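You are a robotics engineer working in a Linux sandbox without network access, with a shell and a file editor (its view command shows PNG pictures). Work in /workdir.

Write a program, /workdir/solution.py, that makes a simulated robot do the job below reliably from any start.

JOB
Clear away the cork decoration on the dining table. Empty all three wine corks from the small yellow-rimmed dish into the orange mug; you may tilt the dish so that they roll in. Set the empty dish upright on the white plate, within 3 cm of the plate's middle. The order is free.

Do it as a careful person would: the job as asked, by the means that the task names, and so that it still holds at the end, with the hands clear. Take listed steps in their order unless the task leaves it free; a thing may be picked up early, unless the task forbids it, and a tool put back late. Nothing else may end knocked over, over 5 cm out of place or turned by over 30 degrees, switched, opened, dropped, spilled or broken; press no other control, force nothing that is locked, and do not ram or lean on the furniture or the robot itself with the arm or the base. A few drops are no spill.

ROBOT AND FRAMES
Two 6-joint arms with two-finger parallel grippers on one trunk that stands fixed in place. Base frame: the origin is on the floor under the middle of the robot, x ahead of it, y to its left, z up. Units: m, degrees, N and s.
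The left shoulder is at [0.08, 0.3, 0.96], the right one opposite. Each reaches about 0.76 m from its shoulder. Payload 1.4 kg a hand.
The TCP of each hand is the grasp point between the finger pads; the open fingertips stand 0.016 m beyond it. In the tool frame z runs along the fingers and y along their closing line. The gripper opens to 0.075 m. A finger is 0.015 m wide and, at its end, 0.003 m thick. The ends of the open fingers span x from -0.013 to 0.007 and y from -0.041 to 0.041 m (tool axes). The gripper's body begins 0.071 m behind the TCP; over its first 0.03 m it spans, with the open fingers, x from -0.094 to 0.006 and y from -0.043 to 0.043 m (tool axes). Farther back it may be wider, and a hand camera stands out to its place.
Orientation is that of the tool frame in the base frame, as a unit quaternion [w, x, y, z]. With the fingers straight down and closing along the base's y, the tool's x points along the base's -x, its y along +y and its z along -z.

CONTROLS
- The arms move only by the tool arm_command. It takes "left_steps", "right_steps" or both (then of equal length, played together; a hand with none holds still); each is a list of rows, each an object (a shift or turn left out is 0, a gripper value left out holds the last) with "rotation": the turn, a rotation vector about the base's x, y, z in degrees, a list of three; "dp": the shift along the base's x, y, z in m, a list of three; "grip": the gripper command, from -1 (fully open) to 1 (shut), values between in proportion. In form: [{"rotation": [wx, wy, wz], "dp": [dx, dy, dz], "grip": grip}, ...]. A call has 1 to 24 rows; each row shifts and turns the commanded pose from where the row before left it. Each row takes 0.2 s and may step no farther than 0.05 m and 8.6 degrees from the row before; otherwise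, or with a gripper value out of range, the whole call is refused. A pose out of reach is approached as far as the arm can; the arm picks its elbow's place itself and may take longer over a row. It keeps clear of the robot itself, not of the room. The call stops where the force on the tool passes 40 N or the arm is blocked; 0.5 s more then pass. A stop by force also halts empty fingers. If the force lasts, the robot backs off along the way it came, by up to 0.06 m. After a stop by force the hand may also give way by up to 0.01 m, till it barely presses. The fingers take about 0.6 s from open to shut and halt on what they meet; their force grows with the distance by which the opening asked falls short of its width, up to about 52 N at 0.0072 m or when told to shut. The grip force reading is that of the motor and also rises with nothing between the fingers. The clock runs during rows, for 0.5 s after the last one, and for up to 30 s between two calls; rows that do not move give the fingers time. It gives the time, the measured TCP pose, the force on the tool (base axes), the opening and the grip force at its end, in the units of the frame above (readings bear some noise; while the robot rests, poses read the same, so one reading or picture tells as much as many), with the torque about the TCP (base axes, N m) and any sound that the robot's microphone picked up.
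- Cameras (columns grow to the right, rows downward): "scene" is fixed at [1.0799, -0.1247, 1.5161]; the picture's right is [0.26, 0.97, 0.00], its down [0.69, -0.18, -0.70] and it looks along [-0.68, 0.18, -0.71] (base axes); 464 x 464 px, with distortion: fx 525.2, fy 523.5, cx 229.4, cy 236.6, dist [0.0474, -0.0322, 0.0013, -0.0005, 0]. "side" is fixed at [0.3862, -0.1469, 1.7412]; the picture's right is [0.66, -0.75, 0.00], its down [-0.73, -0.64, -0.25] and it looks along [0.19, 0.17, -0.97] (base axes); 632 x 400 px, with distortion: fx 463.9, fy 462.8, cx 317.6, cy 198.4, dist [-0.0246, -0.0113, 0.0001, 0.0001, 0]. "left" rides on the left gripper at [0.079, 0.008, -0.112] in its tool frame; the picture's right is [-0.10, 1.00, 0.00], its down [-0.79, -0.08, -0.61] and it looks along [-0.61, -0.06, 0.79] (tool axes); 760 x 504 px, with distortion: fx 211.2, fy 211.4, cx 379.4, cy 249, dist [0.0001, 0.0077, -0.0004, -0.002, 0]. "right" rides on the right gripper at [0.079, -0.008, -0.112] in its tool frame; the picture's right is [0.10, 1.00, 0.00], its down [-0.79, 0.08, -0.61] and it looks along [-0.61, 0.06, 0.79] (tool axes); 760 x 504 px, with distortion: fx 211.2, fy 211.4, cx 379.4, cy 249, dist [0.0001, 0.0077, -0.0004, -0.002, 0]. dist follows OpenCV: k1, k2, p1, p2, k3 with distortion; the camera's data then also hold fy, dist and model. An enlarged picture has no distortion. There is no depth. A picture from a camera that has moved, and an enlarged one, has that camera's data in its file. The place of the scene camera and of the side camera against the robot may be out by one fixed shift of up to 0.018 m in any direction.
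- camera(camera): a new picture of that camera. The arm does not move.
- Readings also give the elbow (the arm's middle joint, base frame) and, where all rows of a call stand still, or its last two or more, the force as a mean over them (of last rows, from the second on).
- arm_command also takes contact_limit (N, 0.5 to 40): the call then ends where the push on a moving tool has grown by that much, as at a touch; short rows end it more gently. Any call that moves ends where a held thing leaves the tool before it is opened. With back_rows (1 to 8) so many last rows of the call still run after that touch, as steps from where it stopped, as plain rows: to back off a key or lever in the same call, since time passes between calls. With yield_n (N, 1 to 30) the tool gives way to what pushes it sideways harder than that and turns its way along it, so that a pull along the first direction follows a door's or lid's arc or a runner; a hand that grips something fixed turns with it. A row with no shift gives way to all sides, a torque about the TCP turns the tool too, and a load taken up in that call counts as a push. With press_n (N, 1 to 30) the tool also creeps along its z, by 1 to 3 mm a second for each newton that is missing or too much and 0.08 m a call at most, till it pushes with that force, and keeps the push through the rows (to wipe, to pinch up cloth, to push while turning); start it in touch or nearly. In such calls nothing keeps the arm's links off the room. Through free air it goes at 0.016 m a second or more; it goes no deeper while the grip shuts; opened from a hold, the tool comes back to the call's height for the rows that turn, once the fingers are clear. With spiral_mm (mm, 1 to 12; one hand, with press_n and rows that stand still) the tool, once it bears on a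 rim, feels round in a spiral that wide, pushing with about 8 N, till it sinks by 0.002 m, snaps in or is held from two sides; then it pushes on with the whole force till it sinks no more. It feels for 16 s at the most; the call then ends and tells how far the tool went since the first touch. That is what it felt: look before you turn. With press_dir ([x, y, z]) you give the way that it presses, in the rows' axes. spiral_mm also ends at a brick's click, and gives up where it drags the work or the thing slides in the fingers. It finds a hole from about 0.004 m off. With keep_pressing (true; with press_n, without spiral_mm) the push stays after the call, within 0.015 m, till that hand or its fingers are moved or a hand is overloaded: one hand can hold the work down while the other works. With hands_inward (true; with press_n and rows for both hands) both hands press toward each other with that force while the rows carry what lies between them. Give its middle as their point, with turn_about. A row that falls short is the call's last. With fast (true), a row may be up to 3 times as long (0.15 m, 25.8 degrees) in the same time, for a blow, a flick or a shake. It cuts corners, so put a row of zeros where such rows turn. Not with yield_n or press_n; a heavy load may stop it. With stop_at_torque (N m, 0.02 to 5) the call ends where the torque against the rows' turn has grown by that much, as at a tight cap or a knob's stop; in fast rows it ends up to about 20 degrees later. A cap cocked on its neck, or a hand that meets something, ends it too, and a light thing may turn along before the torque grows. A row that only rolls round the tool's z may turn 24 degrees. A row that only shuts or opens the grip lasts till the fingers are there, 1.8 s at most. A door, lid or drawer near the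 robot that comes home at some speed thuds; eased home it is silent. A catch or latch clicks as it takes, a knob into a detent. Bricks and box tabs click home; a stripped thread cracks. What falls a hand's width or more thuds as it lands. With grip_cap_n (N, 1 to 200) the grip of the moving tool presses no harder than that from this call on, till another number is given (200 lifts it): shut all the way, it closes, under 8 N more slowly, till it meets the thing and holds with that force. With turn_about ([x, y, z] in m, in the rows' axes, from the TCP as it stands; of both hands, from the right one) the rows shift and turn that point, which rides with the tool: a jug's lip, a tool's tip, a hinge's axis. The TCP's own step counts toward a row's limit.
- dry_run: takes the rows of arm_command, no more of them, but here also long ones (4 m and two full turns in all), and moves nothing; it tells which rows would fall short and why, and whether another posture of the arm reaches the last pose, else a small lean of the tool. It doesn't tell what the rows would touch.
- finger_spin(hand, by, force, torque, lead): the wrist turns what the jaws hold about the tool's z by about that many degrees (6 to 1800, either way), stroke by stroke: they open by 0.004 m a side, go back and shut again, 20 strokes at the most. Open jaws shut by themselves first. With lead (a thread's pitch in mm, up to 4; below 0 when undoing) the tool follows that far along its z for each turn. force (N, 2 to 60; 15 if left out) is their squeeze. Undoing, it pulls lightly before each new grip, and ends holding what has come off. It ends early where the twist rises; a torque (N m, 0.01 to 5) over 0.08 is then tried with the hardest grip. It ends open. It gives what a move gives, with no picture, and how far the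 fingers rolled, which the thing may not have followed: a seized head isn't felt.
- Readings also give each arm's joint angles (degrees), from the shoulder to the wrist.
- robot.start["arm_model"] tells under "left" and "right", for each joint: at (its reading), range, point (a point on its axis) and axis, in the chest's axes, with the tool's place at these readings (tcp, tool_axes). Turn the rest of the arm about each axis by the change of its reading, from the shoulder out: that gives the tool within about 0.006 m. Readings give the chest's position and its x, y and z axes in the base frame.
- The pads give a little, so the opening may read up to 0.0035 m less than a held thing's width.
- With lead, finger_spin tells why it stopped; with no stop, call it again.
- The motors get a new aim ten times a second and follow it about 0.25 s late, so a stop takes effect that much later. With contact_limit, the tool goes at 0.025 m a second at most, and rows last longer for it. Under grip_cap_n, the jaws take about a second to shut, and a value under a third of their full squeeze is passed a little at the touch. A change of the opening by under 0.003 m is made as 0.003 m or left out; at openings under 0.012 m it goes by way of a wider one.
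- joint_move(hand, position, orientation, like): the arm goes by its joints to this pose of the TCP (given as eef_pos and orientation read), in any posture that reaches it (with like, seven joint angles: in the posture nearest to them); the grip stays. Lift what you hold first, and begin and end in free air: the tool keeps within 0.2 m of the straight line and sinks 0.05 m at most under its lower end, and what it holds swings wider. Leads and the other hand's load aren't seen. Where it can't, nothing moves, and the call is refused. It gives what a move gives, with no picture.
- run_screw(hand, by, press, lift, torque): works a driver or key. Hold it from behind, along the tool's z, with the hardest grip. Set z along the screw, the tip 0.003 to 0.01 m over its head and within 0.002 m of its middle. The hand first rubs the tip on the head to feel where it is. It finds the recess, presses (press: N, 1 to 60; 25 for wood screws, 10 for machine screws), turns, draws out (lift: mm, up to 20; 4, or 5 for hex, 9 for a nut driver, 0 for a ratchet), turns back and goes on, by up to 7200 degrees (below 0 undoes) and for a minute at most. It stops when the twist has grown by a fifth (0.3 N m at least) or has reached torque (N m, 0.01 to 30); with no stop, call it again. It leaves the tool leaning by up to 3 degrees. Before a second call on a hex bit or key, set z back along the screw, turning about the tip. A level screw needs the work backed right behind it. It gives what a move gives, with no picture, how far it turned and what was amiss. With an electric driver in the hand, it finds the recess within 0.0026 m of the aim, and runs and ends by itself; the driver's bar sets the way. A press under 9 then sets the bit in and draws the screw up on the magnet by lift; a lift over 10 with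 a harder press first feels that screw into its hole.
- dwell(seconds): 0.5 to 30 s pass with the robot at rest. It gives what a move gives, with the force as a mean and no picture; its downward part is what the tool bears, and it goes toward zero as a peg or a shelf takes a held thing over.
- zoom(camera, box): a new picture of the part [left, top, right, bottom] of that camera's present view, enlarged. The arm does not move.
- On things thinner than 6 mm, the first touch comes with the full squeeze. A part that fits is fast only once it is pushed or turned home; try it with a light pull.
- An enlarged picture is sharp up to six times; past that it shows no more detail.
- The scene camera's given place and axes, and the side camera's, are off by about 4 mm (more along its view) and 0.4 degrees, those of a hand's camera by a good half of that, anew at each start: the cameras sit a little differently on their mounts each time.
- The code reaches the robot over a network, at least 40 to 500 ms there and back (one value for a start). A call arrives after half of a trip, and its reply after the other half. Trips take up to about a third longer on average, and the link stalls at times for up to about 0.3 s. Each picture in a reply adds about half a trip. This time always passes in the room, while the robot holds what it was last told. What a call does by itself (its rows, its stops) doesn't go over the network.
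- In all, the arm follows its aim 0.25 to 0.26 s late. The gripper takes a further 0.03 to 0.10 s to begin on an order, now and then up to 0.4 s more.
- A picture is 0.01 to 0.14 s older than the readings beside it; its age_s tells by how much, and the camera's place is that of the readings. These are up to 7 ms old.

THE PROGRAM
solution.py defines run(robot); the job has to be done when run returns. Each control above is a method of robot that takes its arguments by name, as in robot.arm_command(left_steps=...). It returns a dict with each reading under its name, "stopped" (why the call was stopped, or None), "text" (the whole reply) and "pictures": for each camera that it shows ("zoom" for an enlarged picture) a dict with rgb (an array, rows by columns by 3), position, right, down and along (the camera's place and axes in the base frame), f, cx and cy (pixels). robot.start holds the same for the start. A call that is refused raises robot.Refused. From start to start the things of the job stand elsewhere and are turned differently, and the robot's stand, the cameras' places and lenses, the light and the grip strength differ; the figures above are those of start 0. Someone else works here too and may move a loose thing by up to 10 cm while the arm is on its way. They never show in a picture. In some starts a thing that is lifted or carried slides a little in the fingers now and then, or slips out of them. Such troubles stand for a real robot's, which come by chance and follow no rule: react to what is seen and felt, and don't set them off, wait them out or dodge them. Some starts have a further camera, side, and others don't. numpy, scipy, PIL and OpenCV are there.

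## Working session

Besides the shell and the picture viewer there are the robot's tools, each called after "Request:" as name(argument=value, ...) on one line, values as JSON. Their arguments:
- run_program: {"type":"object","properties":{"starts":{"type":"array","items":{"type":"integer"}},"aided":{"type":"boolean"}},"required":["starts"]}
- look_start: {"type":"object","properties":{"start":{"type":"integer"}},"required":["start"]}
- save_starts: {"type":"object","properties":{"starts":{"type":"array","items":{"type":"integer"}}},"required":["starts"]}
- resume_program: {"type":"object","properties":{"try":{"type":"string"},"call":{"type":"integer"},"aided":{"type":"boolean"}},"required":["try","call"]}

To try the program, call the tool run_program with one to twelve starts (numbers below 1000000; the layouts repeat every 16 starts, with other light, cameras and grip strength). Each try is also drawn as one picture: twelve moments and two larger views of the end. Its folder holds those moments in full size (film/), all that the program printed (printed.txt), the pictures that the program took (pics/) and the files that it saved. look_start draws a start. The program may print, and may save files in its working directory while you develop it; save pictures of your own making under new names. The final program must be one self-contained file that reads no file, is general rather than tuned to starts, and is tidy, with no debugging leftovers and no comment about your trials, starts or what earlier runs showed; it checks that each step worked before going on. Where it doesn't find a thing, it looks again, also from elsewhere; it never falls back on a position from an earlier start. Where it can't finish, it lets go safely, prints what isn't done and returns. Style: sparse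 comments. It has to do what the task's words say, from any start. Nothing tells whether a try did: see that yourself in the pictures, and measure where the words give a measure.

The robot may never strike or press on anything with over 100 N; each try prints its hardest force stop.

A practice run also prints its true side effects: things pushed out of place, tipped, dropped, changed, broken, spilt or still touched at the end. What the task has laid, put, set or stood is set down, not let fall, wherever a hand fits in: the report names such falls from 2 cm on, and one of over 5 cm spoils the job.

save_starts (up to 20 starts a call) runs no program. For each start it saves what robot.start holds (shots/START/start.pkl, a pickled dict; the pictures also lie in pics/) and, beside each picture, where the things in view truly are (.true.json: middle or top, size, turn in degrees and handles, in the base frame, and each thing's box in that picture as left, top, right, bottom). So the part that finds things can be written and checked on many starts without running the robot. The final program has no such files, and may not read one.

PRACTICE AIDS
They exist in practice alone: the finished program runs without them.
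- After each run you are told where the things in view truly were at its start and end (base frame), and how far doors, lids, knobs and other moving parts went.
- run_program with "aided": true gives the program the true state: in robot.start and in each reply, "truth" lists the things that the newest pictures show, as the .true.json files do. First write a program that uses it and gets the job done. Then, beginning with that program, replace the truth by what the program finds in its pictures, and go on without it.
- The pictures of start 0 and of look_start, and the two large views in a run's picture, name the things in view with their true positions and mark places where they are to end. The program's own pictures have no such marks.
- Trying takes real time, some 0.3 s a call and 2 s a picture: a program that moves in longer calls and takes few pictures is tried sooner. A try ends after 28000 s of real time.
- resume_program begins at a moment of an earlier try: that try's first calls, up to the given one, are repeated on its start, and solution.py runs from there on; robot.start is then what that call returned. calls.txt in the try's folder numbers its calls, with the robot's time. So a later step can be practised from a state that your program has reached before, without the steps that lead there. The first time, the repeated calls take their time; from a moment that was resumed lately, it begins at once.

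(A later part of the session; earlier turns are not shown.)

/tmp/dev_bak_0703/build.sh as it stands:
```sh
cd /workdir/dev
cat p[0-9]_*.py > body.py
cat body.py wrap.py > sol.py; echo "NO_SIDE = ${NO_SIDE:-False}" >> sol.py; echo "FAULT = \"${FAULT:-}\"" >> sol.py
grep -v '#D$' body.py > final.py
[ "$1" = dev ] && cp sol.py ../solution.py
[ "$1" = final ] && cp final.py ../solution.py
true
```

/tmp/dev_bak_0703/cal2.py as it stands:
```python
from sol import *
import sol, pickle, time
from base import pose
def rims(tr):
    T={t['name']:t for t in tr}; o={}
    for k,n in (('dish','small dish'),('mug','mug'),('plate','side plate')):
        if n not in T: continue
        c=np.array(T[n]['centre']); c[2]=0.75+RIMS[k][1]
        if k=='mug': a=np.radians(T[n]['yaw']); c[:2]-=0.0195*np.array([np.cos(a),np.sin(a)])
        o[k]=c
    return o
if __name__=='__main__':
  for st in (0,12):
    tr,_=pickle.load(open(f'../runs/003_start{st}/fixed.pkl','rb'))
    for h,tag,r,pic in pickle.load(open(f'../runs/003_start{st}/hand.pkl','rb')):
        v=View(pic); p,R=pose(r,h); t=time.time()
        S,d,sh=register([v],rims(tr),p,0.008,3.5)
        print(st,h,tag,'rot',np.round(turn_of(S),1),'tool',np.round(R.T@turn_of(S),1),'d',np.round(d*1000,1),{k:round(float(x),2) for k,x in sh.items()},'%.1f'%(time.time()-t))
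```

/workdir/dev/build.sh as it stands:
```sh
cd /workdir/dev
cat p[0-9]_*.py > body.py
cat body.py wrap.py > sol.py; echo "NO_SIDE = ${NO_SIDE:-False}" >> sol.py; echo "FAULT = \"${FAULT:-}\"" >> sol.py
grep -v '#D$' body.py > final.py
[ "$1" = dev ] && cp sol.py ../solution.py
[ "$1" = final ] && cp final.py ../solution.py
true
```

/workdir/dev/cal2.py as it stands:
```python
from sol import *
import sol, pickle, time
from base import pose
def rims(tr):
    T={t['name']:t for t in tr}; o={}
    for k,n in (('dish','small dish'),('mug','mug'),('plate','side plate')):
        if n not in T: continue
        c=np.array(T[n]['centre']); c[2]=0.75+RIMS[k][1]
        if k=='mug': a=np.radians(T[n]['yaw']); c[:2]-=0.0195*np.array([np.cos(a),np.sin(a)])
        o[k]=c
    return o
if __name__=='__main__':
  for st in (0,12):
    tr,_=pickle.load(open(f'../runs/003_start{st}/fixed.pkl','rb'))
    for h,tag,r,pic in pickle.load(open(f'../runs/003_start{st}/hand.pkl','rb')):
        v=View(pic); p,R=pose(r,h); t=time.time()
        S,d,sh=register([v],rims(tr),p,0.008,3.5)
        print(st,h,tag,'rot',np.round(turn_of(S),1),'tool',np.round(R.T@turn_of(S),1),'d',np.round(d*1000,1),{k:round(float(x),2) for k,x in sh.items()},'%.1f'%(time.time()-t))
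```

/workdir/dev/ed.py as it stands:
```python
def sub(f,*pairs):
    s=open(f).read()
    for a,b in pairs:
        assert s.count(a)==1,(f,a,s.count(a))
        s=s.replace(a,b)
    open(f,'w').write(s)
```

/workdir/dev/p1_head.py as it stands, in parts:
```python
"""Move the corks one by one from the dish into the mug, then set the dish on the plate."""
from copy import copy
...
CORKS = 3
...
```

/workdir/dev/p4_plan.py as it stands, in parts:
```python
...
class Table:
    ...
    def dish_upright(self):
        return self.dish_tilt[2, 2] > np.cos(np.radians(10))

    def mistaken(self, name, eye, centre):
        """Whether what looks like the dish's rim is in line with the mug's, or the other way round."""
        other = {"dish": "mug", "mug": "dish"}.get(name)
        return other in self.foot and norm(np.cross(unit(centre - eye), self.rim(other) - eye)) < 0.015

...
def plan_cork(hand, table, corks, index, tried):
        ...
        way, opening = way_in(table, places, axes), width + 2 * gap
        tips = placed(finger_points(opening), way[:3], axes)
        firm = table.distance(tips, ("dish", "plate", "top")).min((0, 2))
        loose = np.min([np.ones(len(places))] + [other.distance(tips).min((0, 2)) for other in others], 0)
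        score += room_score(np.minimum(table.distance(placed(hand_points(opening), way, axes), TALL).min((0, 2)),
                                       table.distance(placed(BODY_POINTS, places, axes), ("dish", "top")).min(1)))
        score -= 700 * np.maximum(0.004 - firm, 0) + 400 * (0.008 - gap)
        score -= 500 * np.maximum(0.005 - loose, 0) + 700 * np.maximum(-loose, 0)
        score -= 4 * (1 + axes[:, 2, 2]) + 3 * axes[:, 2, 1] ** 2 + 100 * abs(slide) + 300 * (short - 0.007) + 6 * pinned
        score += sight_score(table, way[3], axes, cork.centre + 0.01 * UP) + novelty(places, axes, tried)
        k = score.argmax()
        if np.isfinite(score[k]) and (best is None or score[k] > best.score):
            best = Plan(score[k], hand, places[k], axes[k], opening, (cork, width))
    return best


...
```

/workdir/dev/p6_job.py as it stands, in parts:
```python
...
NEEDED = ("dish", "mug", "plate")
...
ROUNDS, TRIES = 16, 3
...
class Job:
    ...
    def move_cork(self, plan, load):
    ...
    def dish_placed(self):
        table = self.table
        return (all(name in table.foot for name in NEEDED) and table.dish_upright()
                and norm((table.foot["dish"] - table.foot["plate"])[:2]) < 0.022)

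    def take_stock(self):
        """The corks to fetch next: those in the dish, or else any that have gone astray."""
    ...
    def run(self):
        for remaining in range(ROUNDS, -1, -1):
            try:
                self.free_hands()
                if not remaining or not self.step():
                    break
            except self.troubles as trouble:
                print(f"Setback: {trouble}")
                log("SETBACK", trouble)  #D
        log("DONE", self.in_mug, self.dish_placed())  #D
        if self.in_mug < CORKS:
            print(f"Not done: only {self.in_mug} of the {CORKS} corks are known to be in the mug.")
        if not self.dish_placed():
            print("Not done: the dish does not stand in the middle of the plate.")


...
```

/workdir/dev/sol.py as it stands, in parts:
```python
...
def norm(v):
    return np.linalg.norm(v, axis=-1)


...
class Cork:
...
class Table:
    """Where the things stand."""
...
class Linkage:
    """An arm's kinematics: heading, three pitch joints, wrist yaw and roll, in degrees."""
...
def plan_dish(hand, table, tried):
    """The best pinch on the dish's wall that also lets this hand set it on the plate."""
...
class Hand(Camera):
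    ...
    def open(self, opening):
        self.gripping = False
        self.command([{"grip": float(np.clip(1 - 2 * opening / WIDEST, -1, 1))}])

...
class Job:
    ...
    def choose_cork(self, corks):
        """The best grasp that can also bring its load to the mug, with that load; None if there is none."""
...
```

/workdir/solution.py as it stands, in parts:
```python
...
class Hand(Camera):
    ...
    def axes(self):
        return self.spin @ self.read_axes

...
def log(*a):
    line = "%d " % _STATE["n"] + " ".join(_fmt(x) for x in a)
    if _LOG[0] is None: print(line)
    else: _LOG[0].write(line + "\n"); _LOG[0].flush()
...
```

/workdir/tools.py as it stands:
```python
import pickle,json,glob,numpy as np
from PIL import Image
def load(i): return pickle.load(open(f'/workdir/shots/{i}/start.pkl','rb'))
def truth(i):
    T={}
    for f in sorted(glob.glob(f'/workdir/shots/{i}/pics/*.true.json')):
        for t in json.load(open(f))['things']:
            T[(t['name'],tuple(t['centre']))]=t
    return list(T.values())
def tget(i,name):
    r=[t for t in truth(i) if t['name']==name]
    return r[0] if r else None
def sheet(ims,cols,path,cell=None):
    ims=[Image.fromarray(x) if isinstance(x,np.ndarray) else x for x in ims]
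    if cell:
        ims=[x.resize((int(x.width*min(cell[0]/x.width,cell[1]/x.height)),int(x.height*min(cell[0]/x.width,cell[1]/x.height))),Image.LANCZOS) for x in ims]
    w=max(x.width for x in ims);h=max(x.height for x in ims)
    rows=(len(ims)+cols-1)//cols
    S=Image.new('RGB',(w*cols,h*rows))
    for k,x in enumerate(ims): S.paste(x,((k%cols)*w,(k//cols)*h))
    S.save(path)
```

```bash
cd /workdir/dev; cat t_plan.py; python3 - <<'E'
import json
for i in range(16):
    t=json.load(open(f'/workdir/shots/{i}/pics/000_scene.true.json')) if __import__('os').path.exists(f'/workdir/shots/{i}/pics/000_scene.true.json') else None
    if i==0: print(t if t is None else str(t)[:600])
E
ls ../shots/0 ../shots/0/pics
```

```text
from cal2 import *
import sys; sys.path.insert(0,'..')
from tools import *
class H:
    def __init__(s,st,side): s.side=side; s.linkage=Linkage(st['arm_model'][side],np.array(st['chest position'])); s.margin=s.linkage.margin
    def joints(s): return np.zeros(6)
def table_of(tr):
    t=Table(); T={q['name']:q for q in tr}
    for k,c in rims(tr).items(): t.foot[k]=c-RIMS[k][1]*UP
    t.foot['glass']=np.array(T['tumbler']['centre'])-0.05*UP
    a=np.radians(T['mug']['yaw']); t.handles=np.array([[np.cos(a),np.sin(a),0]]); return t
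def show(p,t):
    if p is None: return 'None'
    j=p.hand.linkage.joints(p.place,p.axes)
    return '%s s%.1f open%.0f tilt%.0f ytilt%.0f bend%.0f roll%.0f z%.0f'%(p.hand.side[0],p.score,p.opening*1000,np.degrees(np.arccos(-p.axes[2,2])),np.degrees(np.arcsin(p.axes[2,1])),j[2],j[5],(p.place[2]-t.height)*1000)
if __name__=='__main__':
  st=load(0); h=H(st,'left'); p,R=pose(st,'left'); j=h.linkage.joints(p,R); print(j,h.linkage.limits.T,h.linkage.pose(j)[0]-p,h.linkage.wrist)
  L=pickle.load(open('../runs/003_start0/hand.pkl','rb'))
  for i in (18,22):
    p,R=pose(L[i][2],'left'); j=h.linkage.joints(p,R); print(j.round(1),L[i][2]['left_joint angles'],abs(h.linkage.pose(j)[1]-R).max())
  for i in range(16):
    st=load(i); tr=truth(i); t=table_of(tr); hands=[H(st,s) for s in ('right','left')]
    cs=sorted([q for q in tr if q['name']=='wine cork'],key=lambda q:-q['centre'][2])
    corks=[Cork(np.array(q['centre']),ax) for q,ax in zip(cs,(np.array([.596,-.576,-.559]),np.array([.682,-.731,0]),np.array([.682,-.731,0])))]
    t0=time.time(); print(i)
    for n in range(3):
        P=[max([p for k in range(len(corks)) for p in [plan_cork(h,t,corks,k,[])] if p],key=lambda p:p.score,default=None) for h in hands]
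        b=P[0]; c=b.aim[0]; held=Cork((c.centre-b.place)@b.axes,c.axis@b.axes)
        print('  ',[show(p,t) for p in P],'drop',show(plan_drop(b.hand,t,held,b.aim[1]),t))
        corks=[q for q in corks if q is not c]
    print('   dish',[show(plan_dish(h,t,[]),t) for h in hands],'%.1fs'%(time.time()-t0))
{'time_s': 0.0, 'things': [{'name': 'wine cork', 'centre': [0.51, 0.025, 0.768], 'size': [0.023, 0.023, 0.042], 'yaw': 43.0, 'tilt': 90, 'foot_top_z': [0.755, 0.782], 'box': [224, 274, 238, 297]}, {'name': 'mug', 'centre': [0.595, -0.195, 0.795], 'size': [0.115, 0.076, 0.09], 'yaw': -156.0, 'tilt': 0, 'foot_top_z': [0.75, 0.84], 'handles': [[0.548, -0.215, 0.801]], 'box': [81, 311, 139, 385]}, {'name': 'wine cork', 'centre': [0.533, 0.004, 0.786], 'size': [0.023, 0.023, 0.042], 'yaw': 53.0, 'tilt': 124, 'foot_top_z': [0.763, 0.809], 'box': [208, 278, 229, 305]}, {'name': 'wine cork', 'centre':
../shots/0:
pics
start.pkl

../shots/0/pics:
000_left.json
000_left.png
000_left.true.json
000_right.json
000_right.png
000_right.true.json
000_scene.json
000_scene.png
000_scene.true.json
000_side.json
000_side.png
000_side.true.json
```

```bash
cd /workdir/dev; cat > t_moved.py <<'E'
import json,pickle,sys
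import sol; from sol import *
from multiprocessing import Pool
class H:
    def __init__(s,st,side): s.name=side; s.linkage=Linkage(st['arm_model'][side],np.array(st['chest position'])); s.margin=s.linkage.margin
    def joints(s): return np.zeros(6)
def case(k):
    rnd=np.random.default_rng(k); i=k%16; what=('dish','mug','plate')[k//16%3]
    st=pickle.load(open(f'../shots/{i}/start.pkl','rb')); T={}
    for cam in ('scene','side'):
        for q in json.load(open(f'../shots/{i}/pics/000_{cam}.true.json'))['things']: T[q['name']]=q
    t=Table(); f=lambda n: np.array([*T[n]['centre'][:2],0.75])
    a=np.radians(T['mug']['yaw']); t.handles=np.array([[np.cos(a),np.sin(a),0]])
    t.foot=dict(dish=f('small dish'),mug=f('mug')-0.0195*t.handles[0],plate=f('side plate'),glass=f('tumbler'))
    R=dict(dish=.05,mug=.045,plate=.09,glass=.036); d0=t.foot['dish'].copy()
    for _ in range(200):
        ang=rnd.uniform(0,6.28); d=rnd.uniform(0.05,0.1)*np.array([np.cos(ang),np.sin(ang),0]); p=t.foot[what]+d
        rel=p-d0
        if all(norm(p-t.foot[n])>R[n]+R[what]+0.015 for n in R if n!=what) and (rel@[0.707,0.707,0])>-0.16+R[what]: break
    t.foot[what]=p
    hands=[H(st,s) for s in ('right','left')]; o=t.foot['dish']-[0.516,0.021,0.75]
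    corks=[Cork(np.array(c)+o,np.array(ax)) for c,ax in (([0.533,0.004,0.786],[.596,-.576,-.559]),([0.51,0.025,0.768],[.682,-.731,0]),([0.531,0.036,0.772],[.682,-.731,0]))]
    job=Job.__new__(Job); job.hands,job.table,job.failed=hands,t,[]; out=[]
    while corks:
        ch=job.choose_cork(corks)
        if not ch: out.append(None); break
        out.append(round(ch[0].score,1)); corks=[c for c in corks if c is not ch[0].aim[0]]
    ps=[p for h in hands if (p:=plan_dish(h,t,[]))]
    return k,i,what,d[:2].round(3),t.foot[what][:2].round(3),out,round(max(p.score for p in ps),1) if ps else None
if __name__=='__main__':
    with Pool(2) as p: res=p.map(case,range(144))
    bad=[r for r in res if None in r[5] or r[6] is None or min(r[5])<-12 or r[6]<-8]
    for r in bad: print(*r[:5],[x and float(x) for x in r[5]],r[6])
    print(len(bad),len(res))
E
export OMP_NUM_THREADS=1 OPENBLAS_NUM_THREADS=1; time python3 t_moved.py
```

```text
4 4 dish [ 0.071 -0.027] [0.552 0.029] [-1.7, -17.0, -4.7] -0.6
134 6 plate [ 0.074 -0.015] [0.783 0.137] [-1.6, -5.9, -5.0] None
2 144
real	6m47.907s
user	12m29.716s
sys	0m45.684s
```

```bash
cd /workdir/dev; FAULT=lean,cork NO_SIDE=True sh build.sh dev; tail -2 ../solution.py
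```

```text
NO_SIDE = True
FAULT = "lean,cork"
```

Request:
run_program(starts=[70,72,73,74,75,77,79,80])

```text
start 70: the program ran to its end; ended at 250 s after 241 calls; force stops 0; side effects: none; picture: runs/016_start70/film.png
truly, at the start (base frame, m): wine cork middle [0.545, -0.01, 0.768], turned 43.0 degrees; mug middle [0.621, -0.184, 0.795], turned 79.0 degrees; wine cork middle [0.569, -0.031, 0.786], turned 53.0 degrees; wine cork middle [0.567, 0.0, 0.772], turned 43.0 degrees; small dish middle [0.552, -0.014, 0.765], turned 45.0 degrees; side plate middle [0.709, 0.152, 0.762], turned 146.0 degrees; tumbler middle [0.52, 0.187, 0.8], turned 45.0 degrees; spoon middle [0.455, 0.301, 0.752], turned -135.0 degrees
truly, at the end (base frame, m): wine cork middle [0.631, -0.206, 0.767], turned -16.0 degrees; mug middle [0.621, -0.184, 0.795], turned 79.0 degrees; wine cork middle [0.614, -0.131, 0.761], turned -179.0 degrees; wine cork middle [0.607, -0.197, 0.768], turned 155.0 degrees; small dish middle [0.7, 0.149, 0.77], turned 82.0 degrees; side plate middle [0.706, 0.152, 0.762], turned 145.0 degrees; tumbler middle [0.52, 0.187, 0.8], turned 45.0 degrees; spoon middle [0.455, 0.301, 0.752], turned -135.0 degrees; dinner plate middle [0.573, 0.417, 0.762], turned 45.0 degrees
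truly, parts that move: nutcracker lever turns from 0 (shut) to 60 (open) degrees: 0.1 at the start, 0.1 to 0.1 on the way, 0.1 at the end
Setback: the cork has slipped out
Not done: only 2 of the 3 corks are known to be in the mug.

start 72: the program ran to its end; ended at 316 s after 252 calls; force stops 0; side effects: none; picture: runs/016_start72/film.png
truly, at the start (base frame, m): wine cork middle [0.439, 0.096, 0.768], turned 43.0 degrees; mug middle [0.511, -0.06, 0.795], turned 126.0 degrees; wine cork middle [0.463, 0.075, 0.786], turned 53.0 degrees; wine cork middle [0.461, 0.106, 0.772], turned 43.0 degrees; small dish middle [0.446, 0.092, 0.765], turned 45.0 degrees; side plate middle [0.594, 0.221, 0.762], turned -49.0 degrees; tumbler middle [0.414, 0.293, 0.8], turned 45.0 degrees; spoon middle [0.349, 0.407, 0.752], turned -135.0 degrees; dinner plate middle [0.467, 0.523, 0.762], turned 45.0 degrees
truly, at the end (base frame, m): wine cork middle [0.515, -0.095, 0.777], turned 118.0 degrees; mug middle [0.511, -0.06, 0.795], turned 126.0 degrees; wine cork middle [0.525, -0.063, 0.79], turned 74.0 degrees; wine cork middle [0.529, -0.065, 0.767], turned 59.0 degrees; small dish middle [0.588, 0.219, 0.77], turned 51.0 degrees; side plate middle [0.593, 0.22, 0.762], turned -49.0 degrees; tumbler middle [0.414, 0.293, 0.8], turned 45.0 degrees; spoon middle [0.349, 0.407, 0.752], turned -135.0 degrees; dinner plate middle [0.467, 0.523, 0.762], turned 45.0 degrees; nutcracker lever middle [0.809, 0.139, 0.925], turned to 0.1 degrees (shut 0.0, open 60.0)
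truly, parts that move: nutcracker lever turns from 0 (shut) to 60 (open) degrees: 0.1 at the start, 0.1 to 0.1 on the way, 0.1 at the end
Setback: the cork has slipped out
Setback: the cork is not where it was

start 73: the program ran to its end; ended at 299 s after 245 calls; force stops 0; side effects: none; picture: runs/016_start73/film.png
truly, at the start (base frame, m): wine cork middle [0.51, 0.025, 0.768], turned 43.0 degrees; mug middle [0.574, -0.179, 0.795], turned 54.0 degrees; wine cork middle [0.533, 0.004, 0.786], turned 53.0 degrees; wine cork middle [0.531, 0.035, 0.772], turned 43.0 degrees; small dish middle [0.516, 0.021, 0.765], turned 45.0 degrees; side plate middle [0.636, 0.133, 0.762], turned 143.0 degrees; tumbler middle [0.484, 0.223, 0.8], turned 45.0 degrees; spoon middle [0.42, 0.336, 0.752], turned -135.0 degrees
truly, at the end (base frame, m): wine cork middle [0.55, -0.194, 0.767], turned -5.0 degrees; mug middle [0.574, -0.179, 0.795], turned 54.0 degrees; wine cork middle [0.564, -0.193, 0.786], turned -6.0 degrees; wine cork middle [0.576, -0.196, 0.767], turned -7.0 degrees; small dish middle [0.629, 0.128, 0.77], turned 70.0 degrees; side plate middle [0.633, 0.132, 0.762], turned 141.0 degrees; tumbler middle [0.484, 0.223, 0.8], turned 45.0 degrees; spoon middle [0.42, 0.336, 0.752], turned -135.0 degrees; dinner plate middle [0.537, 0.452, 0.762], turned 45.0 degrees
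truly, parts that move: nutcracker lever turns from 0 (shut) to 60 (open) degrees: 0.1 at the start, 0.1 to 0.1 on the way, 0.1 at the end
Setback: the cork has slipped out

start 74: the program ran to its end; ended at 378 s after 283 calls; force stops 0; side effects: none; picture: runs/016_start74/film.png
truly, at the start (base frame, m): wine cork middle [0.51, 0.025, 0.768], turned 43.0 degrees; mug middle [0.587, -0.156, 0.795], turned 136.0 degrees; wine cork middle [0.533, 0.004, 0.786], turned 53.0 degrees; wine cork middle [0.531, 0.036, 0.772], turned 43.0 degrees; small dish middle [0.516, 0.021, 0.765], turned 45.0 degrees; side plate middle [0.675, 0.202, 0.762], turned -137.0 degrees; tumbler middle [0.484, 0.223, 0.8], turned 45.0 degrees; spoon middle [0.42, 0.337, 0.752], turned -135.0 degrees
truly, at the end (base frame, m): wine cork middle [0.613, -0.164, 0.767], turned -156.0 degrees; mug middle [0.587, -0.156, 0.795], turned 136.0 degrees; wine cork middle [0.6, -0.182, 0.779], turned 40.0 degrees; wine cork middle [0.582, -0.163, 0.777], turned 163.0 degrees; small dish middle [0.67, 0.201, 0.77], turned 52.0 degrees; side plate middle [0.674, 0.202, 0.762], turned -137.0 degrees; tumbler middle [0.484, 0.223, 0.8], turned 45.0 degrees; spoon middle [0.42, 0.337, 0.752], turned -135.0 degrees; dinner plate middle [0.537, 0.453, 0.762], turned 45.0 degrees
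truly, parts that move: nutcracker lever turns from 0 (shut) to 60 (open) degrees: 0.1 at the start, 0.1 to 0.1 on the way, 0.1 at the end
Setback: the cork has slipped out
Setback: the dish has moved

start 75: the program ran to its end; ended at 287 s after 264 calls; force stops 0; side effects: none; picture: runs/016_start75/film.png
truly, at the start (base frame, m): wine cork middle [0.475, 0.061, 0.768], turned 43.0 degrees; mug middle [0.583, -0.121, 0.795], turned 86.0 degrees; wine cork middle [0.498, 0.039, 0.786], turned 53.0 degrees; wine cork middle [0.496, 0.071, 0.772], turned 43.0 degrees; small dish middle [0.481, 0.057, 0.765], turned 45.0 degrees; side plate middle [0.59, 0.17, 0.762], turned -43.0 degrees; tumbler middle [0.449, 0.258, 0.8], turned 45.0 degrees; spoon middle [0.385, 0.372, 0.752], turned -135.0 degrees
truly, at the end (base frame, m): wine cork middle [0.589, -0.135, 0.767], turned 142.0 degrees; mug middle [0.583, -0.121, 0.795], turned 86.0 degrees; wine cork middle [0.588, -0.125, 0.82], turned -82.0 degrees; wine cork middle [0.59, -0.141, 0.79], turned 54.0 degrees; small dish middle [0.584, 0.166, 0.77], turned 68.0 degrees; side plate middle [0.587, 0.17, 0.762], turned -43.0 degrees; tumbler middle [0.449, 0.258, 0.8], turned 45.0 degrees; spoon middle [0.385, 0.372, 0.752], turned -135.0 degrees; dinner plate middle [0.502, 0.488, 0.762], turned 45.0 degrees
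truly, parts that move: nutcracker lever turns from 0 (shut) to 60 (open) degrees: 0.1 at the start, 0.1 to 0.1 on the way, 0.1 at the end
Setback: the cork has slipped out

start 77: the program ran to its end; ended at 409 s after 270 calls; force stops 0; side effects: none; picture: runs/016_start77/film.png
truly, at the start (base frame, m): wine cork middle [0.475, 0.06, 0.768], turned 43.0 degrees; mug middle [0.564, -0.156, 0.795], turned -126.0 degrees; wine cork middle [0.498, 0.039, 0.786], turned 53.0 degrees; wine cork middle [0.496, 0.071, 0.772], turned 43.0 degrees; small dish middle [0.481, 0.056, 0.765], turned 45.0 degrees; side plate middle [0.619, 0.163, 0.762], turned 137.0 degrees; tumbler middle [0.449, 0.258, 0.8], turned 45.0 degrees; spoon middle [0.385, 0.372, 0.752], turned -135.0 degrees
truly, at the end (base frame, m): wine cork middle [0.585, -0.142, 0.777], turned -18.0 degrees; mug middle [0.564, -0.156, 0.795], turned -126.0 degrees; wine cork middle [0.562, -0.146, 0.79], turned 13.0 degrees; wine cork middle [0.561, -0.139, 0.767], turned 172.0 degrees; small dish middle [0.615, 0.161, 0.77], turned 69.0 degrees; side plate middle [0.619, 0.162, 0.762], turned 137.0 degrees; tumbler middle [0.449, 0.258, 0.8], turned 45.0 degrees; spoon middle [0.385, 0.372, 0.752], turned -135.0 degrees; dinner plate middle [0.502, 0.488, 0.762], turned 45.0 degrees
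truly, parts that move: nutcracker lever turns from 0 (shut) to 60 (open) degrees: 0.1 at the start, 0.1 to 0.1 on the way, 0.1 at the end
Setback: the cork has slipped out

start 79: the program ran to its end; ended at 343 s after 223 calls; force stops 0; side effects: none; picture: runs/016_start79/film.png
truly, at the start (base frame, m): wine cork middle [0.439, 0.096, 0.768], turned 43.0 degrees; mug middle [0.551, -0.109, 0.795], turned 175.0 degrees; wine cork middle [0.463, 0.075, 0.786], turned 53.0 degrees; wine cork middle [0.461, 0.106, 0.772], turned 43.0 degrees; small dish middle [0.446, 0.092, 0.765], turned 45.0 degrees; side plate middle [0.566, 0.225, 0.762], turned -34.0 degrees; tumbler middle [0.414, 0.293, 0.8], turned 45.0 degrees; spoon middle [0.349, 0.407, 0.752], turned -135.0 degrees
truly, at the end (base frame, m): wine cork middle [0.557, -0.108, 0.767], turned -11.0 degrees; mug middle [0.551, -0.109, 0.795], turned 175.0 degrees; wine cork middle [0.581, -0.107, 0.79], turned 45.0 degrees; wine cork middle [0.58, -0.109, 0.767], turned -8.0 degrees; small dish middle [0.562, 0.222, 0.77], turned 42.0 degrees; side plate middle [0.566, 0.225, 0.762], turned -34.0 degrees; tumbler middle [0.414, 0.293, 0.8], turned 45.0 degrees; spoon middle [0.349, 0.407, 0.752], turned -135.0 degrees; dinner plate middle [0.467, 0.523, 0.762], turned 45.0 degrees; nutcracker lever middle [0.809, 0.139, 0.925], turned to 0.1 degrees (shut 0.0, open 60.0)
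truly, parts that move: nutcracker lever turns from 0 (shut) to 60 (open) degrees: 0.1 at the start, 0.1 to 0.1 on the way, 0.1 at the end
Setback: the cork has slipped out

start 80: the program ran to its end; ended at 336 s after 225 calls; force stops 0; side effects: none; picture: runs/016_start80/film.png
truly, at the start (base frame, m): wine cork middle [0.51, 0.025, 0.768], turned 43.0 degrees; mug middle [0.595, -0.195, 0.795], turned -156.0 degrees; wine cork middle [0.533, 0.004, 0.786], turned 53.0 degrees; wine cork middle [0.531, 0.035, 0.772], turned 43.0 degrees; small dish middle [0.516, 0.021, 0.765], turned 45.0 degrees; side plate middle [0.699, 0.166, 0.762], turned 45.0 degrees; tumbler middle [0.484, 0.223, 0.8], turned 45.0 degrees; spoon middle [0.42, 0.336, 0.752], turned -135.0 degrees
truly, at the end (base frame, m): wine cork middle [0.625, -0.197, 0.778], turned 80.0 degrees; mug middle [0.595, -0.195, 0.795], turned -156.0 degrees; wine cork middle [0.597, -0.186, 0.793], turned 17.0 degrees; wine cork middle [0.604, -0.182, 0.767], turned 4.0 degrees; small dish middle [0.695, 0.165, 0.77], turned 37.0 degrees; side plate middle [0.699, 0.166, 0.762], turned 45.0 degrees; tumbler middle [0.484, 0.223, 0.8], turned 45.0 degrees; spoon middle [0.42, 0.336, 0.752], turned -135.0 degrees; dinner plate middle [0.537, 0.452, 0.762], turned 45.0 degrees
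truly, parts that move: nutcracker lever turns from 0 (shut) to 60 (open) degrees: 0.1 at the start, 0.1 to 0.1 on the way, 0.1 at the end
Setback: the cork has slipped out
```

```bash
cd /workdir/runs/016_start70; grep -E "FAULT|SETBACK|likely|stray|corks|plan|DONE" log.txt | cut -c1-150 | head -50
```

```text
12 corks 3 0.0059 (([0.5730 -0.0344 0.7939] [-0.5949 0.5477 0.5883]) ([0.5495 -0.0133 0.7757] [-0.6784 0.7347 -0.0094]) ([0.5703 -0.0035 0.7795] [-0.6
12 plan right -1.41 [0.5701 -0.0338 0.8003] 0.0390 [27.7 60.5 42.5 57.0 15.1 84.4]
34 FAULT 0.2818 [0.5710 -0.0725 0.9098]
34 SETBACK injected slip
35 SETBACK the cork has slipped out
42 corks 2 0.0043 (([0.5469 -0.0147 0.7758] [-0.6650 0.7466 0.0191]) ([0.5687 -0.0051 0.7777] [-0.6895 0.7229 0.0446]))
42 plan right -20.4 [0.5440 -0.0143 0.7821] 0.0320 [40.1 62.3 49.1 51.3 18.1 -91.2]
92 corks 3 0.0101 (([0.5560 -0.0019 0.7758] [-0.7017 0.7123 0.0157]))
92 plan right -5.5 [0.5535 -0.0024 0.7823] 0.0390 [38.2 62.6 46.5 51.9 9.9 -95.8]
140 corks 3 0.0000 ()
140   likely [0.8510 0.0617 0.7704] 0.6821 0.7121 0.7022
140   likely [0.8640 0.0477 0.7704] 0.6780 0.7057 0.6850
140   likely [0.9032 0.0507 0.7704] 0.6558 0.7152 0.7829
140   likely [0.8780 0.0272 0.7704] 0.6316 0.6564 0.6533
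140   likely [0.6200 -0.1338 0.7704] 0.5852 0.6679 0.1777
143   stray? [0.6180 -0.1348 0.7704] [-0.1045 -0.9945 0.0000] 0.7907 (0.0000 0.8206 0.8642)
143   likely [0.8917 0.0677 0.7704] 0.5769 0.6202 0.5915
143   likely [0.6160 0.1330 0.7704] 0.5754 0.6056 0.5633
143   likely [0.9007 -0.0318 0.7704] 0.5681 0.5841 0.6232
143   likely [0.8732 -0.0070 0.7704] 0.5673 0.5817 0.5923
143   likely [0.9375 -0.0693 0.7704] 0.5643 0.5706 0.5586
143   likely [0.8947 0.0162 0.7704] 0.5557 0.5702 0.5756
143   likely [0.8342 0.0942 0.7704] 0.5518 0.5852 0.5892
143   likely [0.6425 0.0795 0.7704] 0.5408 0.5913 0.5753
143   likely [0.5320 -0.0560 0.7704] 0.5406 0.6075 0.5672
143   likely [0.9272 -0.0513 0.7704] 0.5280 0.5472 0.5735
143   likely [0.8587 0.0047 0.7704] 0.5239 0.5585 0.5748
143   likely [0.8477 0.0165 0.7704] 0.5237 0.5546 0.5646
143   likely [0.6890 0.0540 0.7704] 0.5224 0.5319 0.5094
143   likely [0.9237 -0.0040 0.7704] 0.5214 0.5529 0.5410
143   likely [0.8550 0.1150 0.7704] 0.5076 0.5448 0.5861
143   likely [0.8285 0.0397 0.7704] 0.5013 0.5206 0.4638
143   likely [0.6297 0.2262 0.7704] 0.5001 0.5418 0.5055
143   likely [0.5512 -0.0655 0.7704] 0.4996 0.5122 0.5208
143   likely [0.8490 0.0810 0.7704] 0.4947 0.5789 0.5696
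143   likely [0.4997 -0.0213 0.7704] 0.4939 0.5310 0.5363
143   likely [0.8122 0.0700 0.7704] 0.4930 0.5266 0.5460
143   likely [0.5097 -0.0448 0.7704] 0.4886 0.5494 0.5096
143   likely [0.6140 0.1505 0.7704] 0.4867 0.5118 0.4967
143   likely [0.6202 0.1097 0.7704] 0.4859 0.5231 0.5066
143   likely [0.6695 0.0605 0.7704] 0.4854 0.5303 0.4874
143   likely [0.7147 0.0492 0.7704] 0.4824 0.4959 0.5424
143   likely [0.6675 -0.1953 0.7799] 0.4668 0.5229 0.5134
143   likely [0.6025 -0.1373 0.7704] 0.4653 0.4997 0.1320
146   stray? [0.6105 -0.1348 0.7704] [0.3256 -0.9455 0.0000] 0.4466 (0.0009 0.6868 0.6182)
146   likely [0.6157 0.1702 0.7704] 0.4524 0.5125 0.5234
146   likely [0.8092 0.0517 0.7704] 0.4521 0.5085 0.5056
146   likely [0.9127 0.0222 0.7704] 0.4517 0.4532 0.4455
146 strays 1 True
146 plan dish left -0.8919 [0.5020 0.0004 0.7853] [-41.6 52.1 66.3 37.6 -10.2 68.4]
```

View /workdir/runs/016_start70/film.png

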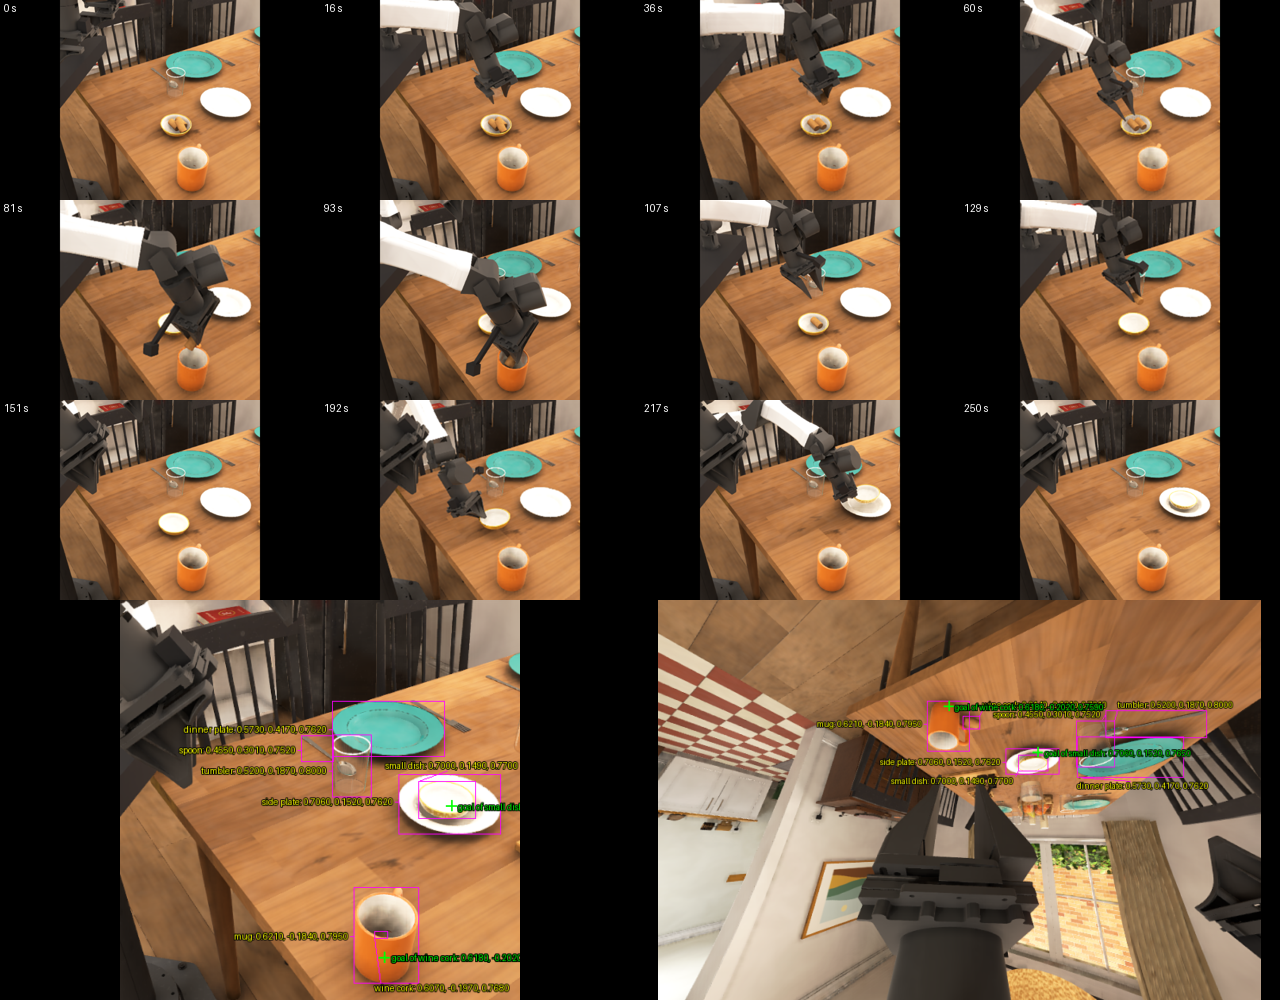

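```bash
cd /workdir/dev; sh build.sh final; cd ..; wc -l solution.py; grep -nE "log\(|#D|FAULT|NO_SIDE|pickle|open\(\"|truth" solution.py; awk 'length>120{print FILENAME": "FNR": "length}' solution.py; grep -n "#" solution.py; python3 - <<'E'
import ast,collections
src=open('/workdir/solution.py').read(); t=ast.parse(src)
used=collections.Counter()
for n in ast.walk(t):
    if isinstance(n,ast.Name) and isinstance(n.ctx,ast.Load): used[n.id]+=1
    if isinstance(n,ast.Attribute) and isinstance(n.ctx,ast.Load): used[n.attr]+=1
for n in ast.walk(t):
    if isinstance(n,(ast.FunctionDef,ast.ClassDef)) and not used[n.name] and not n.name.startswith('__'): print('unused def',n.name)
    if isinstance(n,(ast.Import,ast.ImportFrom)):
        for a in n.names:
            if not used[a.asname or a.name]: print('unused import',a.name)
    if isinstance(n,ast.Attribute) and isinstance(n.ctx,ast.Store) and not used[n.attr]: print('unused attr',n.attr)
    if isinstance(n,ast.FunctionDef):
        loads={m.id for m in ast.walk(n) if isinstance(m,ast.Name) and isinstance(m.ctx,ast.Load)}
        for m in ast.walk(n):
            if isinstance(m,ast.Name) and isinstance(m.ctx,ast.Store) and m.id not in loads and m.id!='_': print('unused local',n.name,m.id)
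        for a in n.args.args:
            if a.arg not in loads and a.arg!='self': print('unused arg',n.name,a.arg)
for n in t.body:
    if isinstance(n,ast.Assign):
        for m in ast.walk(n):
            if isinstance(m,ast.Name) and isinstance(m.ctx,ast.Store) and not used[m.id]: print('unused const',m.id)
E
sed -n '/^# -* the job/,$p' solution.py
```

```text
1540 solution.py
538:        light = np.log(cv2.GaussianBlur(view.rgb[..., 1], (0, 0), max(width, 0.3)) + 10)
solution.py: 859: 121
16:# Radius and height of the circle where each thing's white face ends.
19:# Faces of the dish and the plate: distance from the axis, height over the table.
66:# ---------------------------------------------------------------- pictures
314:# ---------------------------------------------------------------- corks
589:# ---------------------------------------------------------------- shapes and reach
687:# Sections of a finger in the tool frame: z, x from, x to, thickness.
774:# ---------------------------------------------------------------- plans
980:# ---------------------------------------------------------------- cameras and hands
1141:# ---------------------------------------------------------------- looking
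1318:# ---------------------------------------------------------------- the job
unused local move_dish attempt
# ---------------------------------------------------------------- the job

CORK_GRIP, DISH_GRIP = 20, 45
WALL = 0.006
LEANS = np.array([0, 5, -5, 10, -10])
ROUNDS, TRIES = 16, 3


def held_dish(view, hand, hold):
    """The rim of the dish in the hand, in the tool frame, found near an earlier estimate."""
    centre, normal = hand.axes @ hold.centre, hand.axes @ hold.normal
    steps = np.arange(-30, 31, 3.0)
    spins = turn(grid(steps, steps, steps[::2]))
    ring = centre + circle(RIMS["dish"][0], 40, normal)
    likeliest = spins[rim_score(view, "dish", hand.place + ring @ np.swapaxes(spins, 1, 2)).argmax()]
    rim = max((fit_rim([view], "dish", hand.place + spin @ centre, 0.005, spin @ normal, 8)
               for spin in (np.eye(3), likeliest)), key=lambda fit: fit.share)
    if rim.share < 0.4:
        raise Setback("the dish is not seen in the hand")
    return Rim((rim.centre - hand.place) @ hand.axes, rim.normal @ hand.axes, rim.share)


def level_hold(hand, hold, lean=0):
    """The TCP's offset from the dish's foot and the tool axes that have it level, or the hand steeper by lean."""
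    normal = hand.axes @ hold.normal
    axes = tipping(turn(lean * unit(np.cross(hand.axes[:, 2], normal))) @ normal, UP) @ hand.axes
    return axes @ (RIMS["dish"][1] * hold.normal - hold.centre), axes


class Job:
    def __init__(self, robot):
        self.watch = Watch(robot)
        self.table, self.hands = self.watch.table, self.watch.hands
        self.troubles = Setback, robot.Refused
        self.failed = []
        self.in_dish, self.in_mug, self.released = CORKS, 0, 0

    def reach(self, plan, stray=None):
        """Bring the open fingers around what the plan aims at."""
        hand, standoff = plan.hand, plan.back(STANDOFF)
        hand.open(plan.opening)
        hand.travel(standoff, plan.axes)
        self.watch.check_unmoved(*RIMS)
        hand.register(hand.look())
        hand.lower(standoff, plan.axes)
        self.watch.check_unmoved(*RIMS)
        self.failed.append(plan)
        if stray:
            self.watch.align_to_cork(hand, stray)
        else:
            self.watch.align(hand, "plate" if self.table.dish_at_plate() else "dish")
        hand.ease(plan.place, plan.axes, plan.axes[:, 2], 0.008)

    def grasp(self, plan, width, give, force):
        hand = plan.hand
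        hand.shut(force)
        if not hand.holds(width, give):
            hand.open(plan.opening)
            hand.withdraw(STANDOFF)
            raise Setback("the fingers missed their hold")

    def choose_cork(self, corks):
        """The best grasp that can also bring its load to the mug, with that load; None if there is none."""
        options = []
        for hand, index in product(self.hands, range(len(corks))):
            plan = plan_cork(hand, self.table, corks, index, self.failed)
            if plan:
                load = load_of(plan, corks)
                drop = plan_drop(hand, self.table, load, plan.aim[1], self.failed)
                options += [(plan.score + drop.score, plan, load)] if drop else []
        return max(options, key=lambda option: option[0])[1:] if options else None

    def move_cork(self, plan, load):
        hand, (cork, width) = plan.hand, plan.aim
        offset = plan.place - self.table.foot["dish"]
        self.reach(plan, None if self.in_dish else cork)
        self.grasp(plan, width, 0.003, CORK_GRIP)
        for _ in range(TRIES):
            try:
                self.drop_cork(hand, load, width)
                self.failed.clear()
                return
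            except self.troubles as trouble:
                if not hand.holds(width):
                    raise Setback("the cork has slipped out") from trouble
                hand.rise()
                self.watch.observe()
        back = self.table.foot["dish"] + offset + 0.004 * UP if self.in_dish else plan.place + 0.003 * UP
        hand.travel(back, plan.axes)
        hand.register(hand.look())
        hand.lower(back, plan.axes)
        raise Setback("the cork could not be brought to the mug")

    def drop_cork(self, hand, load, width):
        plan = plan_drop(hand, self.table, load, width, self.failed)
        if plan is None:
            raise Setback("the mug is out of reach")
        hand.travel(plan.place, plan.axes)
        self.watch.check_unmoved("mug", "glass")
        hand.register(hand.look(), ("mug", "plate"))
        hand.lower(plan.place + 0.025 * UP, plan.axes)
        self.failed.append(plan)
        self.watch.align(hand, "mug", ("plate",))
        hand.ease(plan.place, plan.axes, -UP, 0.006)
        self.watch.check_unmoved("mug")
        hand.register(hand.look(), ["mug"])
        if not hand.holds(width) or norm((hand.place - plan.place)[:2]) > 0.008:
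            raise Setback("the cork is not over the mug")
        hand.open(plan.opening)
        self.released = len(load)
        hand.rise()

    def move_dish(self):
        table = self.table
        plans = [plan for hand in self.hands if (plan := plan_dish(hand, table, self.failed))]
        if not plans:
            raise Setback("the dish can't be reached")
        plan = max(plans, key=lambda plan: plan.score)
        hand = plan.hand
        self.reach(plan)
        hold = Rim((table.rim("dish") - hand.place) @ hand.axes, table.dish_tilt[:, 2] @ hand.axes)
        self.grasp(plan, WALL, WALL, DISH_GRIP)
        target = table.foot.pop("dish")
        try:
            hand.ease(hand.place + 0.015 * UP, hand.axes, UP, 0.02)
            for attempt in range(TRIES):
                try:
                    hold = held_dish(hand.look(), hand, hold)
                    target = self.set_dish(hand, hold)
                    break
                except self.troubles as trouble:
                    if not hand.holds(WALL):
                        raise Setback("the dish has slipped out") from trouble
                    self.watch.observe(("mug", "plate", "glass"))
            else:
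                target = self.set_dish_anywhere(hand, hold)
            hand.open(PINCH_RELEASE)
            hand.withdraw(RETREAT)
        finally:
            table.foot["dish"] = target

    def set_dish(self, hand, hold):
        """Carry the dish low and level to the plate and lower it till it stands; returns its foot's place."""
        table = self.table
        holds = [level_hold(hand, hold, lean) for lean in LEANS]
        scores, places, turned = plan_setting(hand, table, *map(np.array, zip(*holds)))
        k = (scores - 0.8 * np.abs(LEANS)).argmax()
        if not np.isfinite(scores[k]):
            raise Setback("the plate is out of reach with this hold")
        (offset, axes), setting = holds[k], Plan(scores[k], hand, places[k], turned[k], PINCH_RELEASE)
        target = setting.place - setting.axes @ axes.T @ offset
        way = plan_carry(hand, table, offset, axes, hand.place - offset, setting)
        hand.ease(*way[0], UP)
        for part in (way[1:3], way[3:8], way[8:]):
            hand.go(*part, stride=0.02)
        self.watch.check_unmoved("plate")
        for height, spare in ((0.01, 0.012), (-0.004, 0.005)):
            hold = held_dish(self.watch.align(hand, "plate"), hand, hold)
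            offset, axes = level_hold(hand, hold, LEANS[k])
            hand.ease(target + offset + height * UP, axes, -UP, spare)
        hold = held_dish(self.watch.align(hand, "plate"), hand, hold)
        foot = hand.place + hand.axes @ (hold.centre - RIMS["dish"][1] * hold.normal)
        if foot[2] > target[2] + 0.005:
            raise Setback("the dish does not stand yet")
        return foot

    def set_dish_anywhere(self, hand, hold):
        """Lower the dish onto what lies under it."""
        offset, axes = level_hold(hand, hold)
        foot = (hand.place - offset) * [1, 1, 0] + self.table.height * UP
        while self.table.distance(foot + circle(BOWL_OUTER[1, 0], 12), ("plate",)).min() < 0:
            foot += 0.001 * UP
        hand.ease(foot + offset, axes, -UP)
        return foot

    def dish_placed(self):
        table = self.table
        return (all(name in table.foot for name in NEEDED) and table.dish_upright()
                and norm((table.foot["dish"] - table.foot["plate"])[:2]) < 0.022)

    def take_stock(self):
        """The corks to fetch next: those in the dish, or else any that have gone astray."""
        corks = self.watch.survey()
        self.in_mug += np.clip(self.in_dish - len(corks), 0, self.released) if self.in_dish else self.released
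        self.in_dish, self.released = len(corks), 0
        corks = corks or self.watch.stray_corks(self.in_mug < CORKS)
        self.in_mug = min(self.in_mug, CORKS - len(corks))
        return corks

    def step(self):
        """Do the next thing that the pictures ask for; False when there is none."""
        if choice := self.choose_cork(self.take_stock()):
            self.move_cork(*choice)
        elif not self.dish_placed():
            self.move_dish()
        else:
            return False
        return True

    def free_hands(self):
        for hand in self.hands:
            if hand.place[2] < self.table.height + 0.07:
                if hand.gripping:
                    hand.open(max(hand.width, 0.01) + 0.008)
                hand.withdraw(STANDOFF)
            hand.rise()

    def run(self):
        for remaining in range(ROUNDS, -1, -1):
            try:
                self.free_hands()
                if not remaining or not self.step():
                    break
            except self.troubles as trouble:
                print(f"Setback: {trouble}")
        if self.in_mug < CORKS:
            print(f"Not done: only {self.in_mug} of the {CORKS} corks are known to be in the mug.")
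        if not self.dish_placed():
            print("Not done: the dish does not stand in the middle of the plate.")


def run(robot):
    Job(robot).run()
```

```bash
cd /workdir/dev; python3 - <<'E'
from ed import sub
sub('p1_head.py',('"""Move the corks one by one from the dish into the mug, then set the dish on the plate."""','"""Pick the corks out of the dish into the mug, then set the dish on the plate."""'))
sub('p4_plan.py',('''        score -= 4 * (1 + axes[:, 2, 2]) + 3 * axes[:, 2, 1] ** 2 + 100 * abs(slide) + 300 * (short - 0.007) + 6 * pinned
''','''        score -= 4 * (1 + axes[:, 2, 2]) + 3 * axes[:, 2, 1] ** 2
        score -= 100 * abs(slide) + 300 * (short - 0.007) + 6 * pinned
'''),
('''    def mistaken(self''','''    def dish_placed(self):
        return self.dish_upright() and norm((self.foot["dish"] - self.foot["plate"])[:2]) < 0.022

    def mistaken(self'''))
sub('p6_job.py',('for attempt in range(TRIES):','for _ in range(TRIES):'),
('''    def dish_placed(self):
        table = self.table
        return (all(name in table.foot for name in NEEDED) and table.dish_upright()
                and norm((table.foot["dish"] - table.foot["plate"])[:2]) < 0.022)

''',''),
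('''        if choice := self.choose_cork(self.take_stock()):
            self.move_cork(*choice)
        elif not self.dish_placed():
''','''        corks = self.take_stock()
        self.dish_done = self.table.dish_placed()
        if choice := self.choose_cork(corks):
            self.move_cork(*choice)
        elif not self.dish_done:
'''),
('''        self.in_dish, self.in_mug, self.released = CORKS, 0, 0
''','''        self.in_dish, self.in_mug, self.released = CORKS, 0, 0
        self.dish_done = False
'''),
('log("DONE", self.in_mug, self.dish_placed())','log("DONE", self.in_mug, self.dish_done)'),
('''        if not self.dish_placed():
            print("Not done: the dish does not stand in the middle of the plate.")''','''        if not self.dish_done:
            print("Not done: the dish was not seen upright in the middle of the plate.")'''))
E
sh build.sh final; cd ..; python3 -c "import solution"; awk 'length>120' solution.py; grep -cE "^ *log\(|#D|FAULT|NO_SIDE|pickle" solution.py; md5sum solution.py; ls runs/016_start70 | head -20
```

```text
0
27d90b0a5fb755d226601a66a46c5c4b  solution.py
calls.txt
film
film.png
log.txt
pics
printed.txt
record.pkl
solution.py
```

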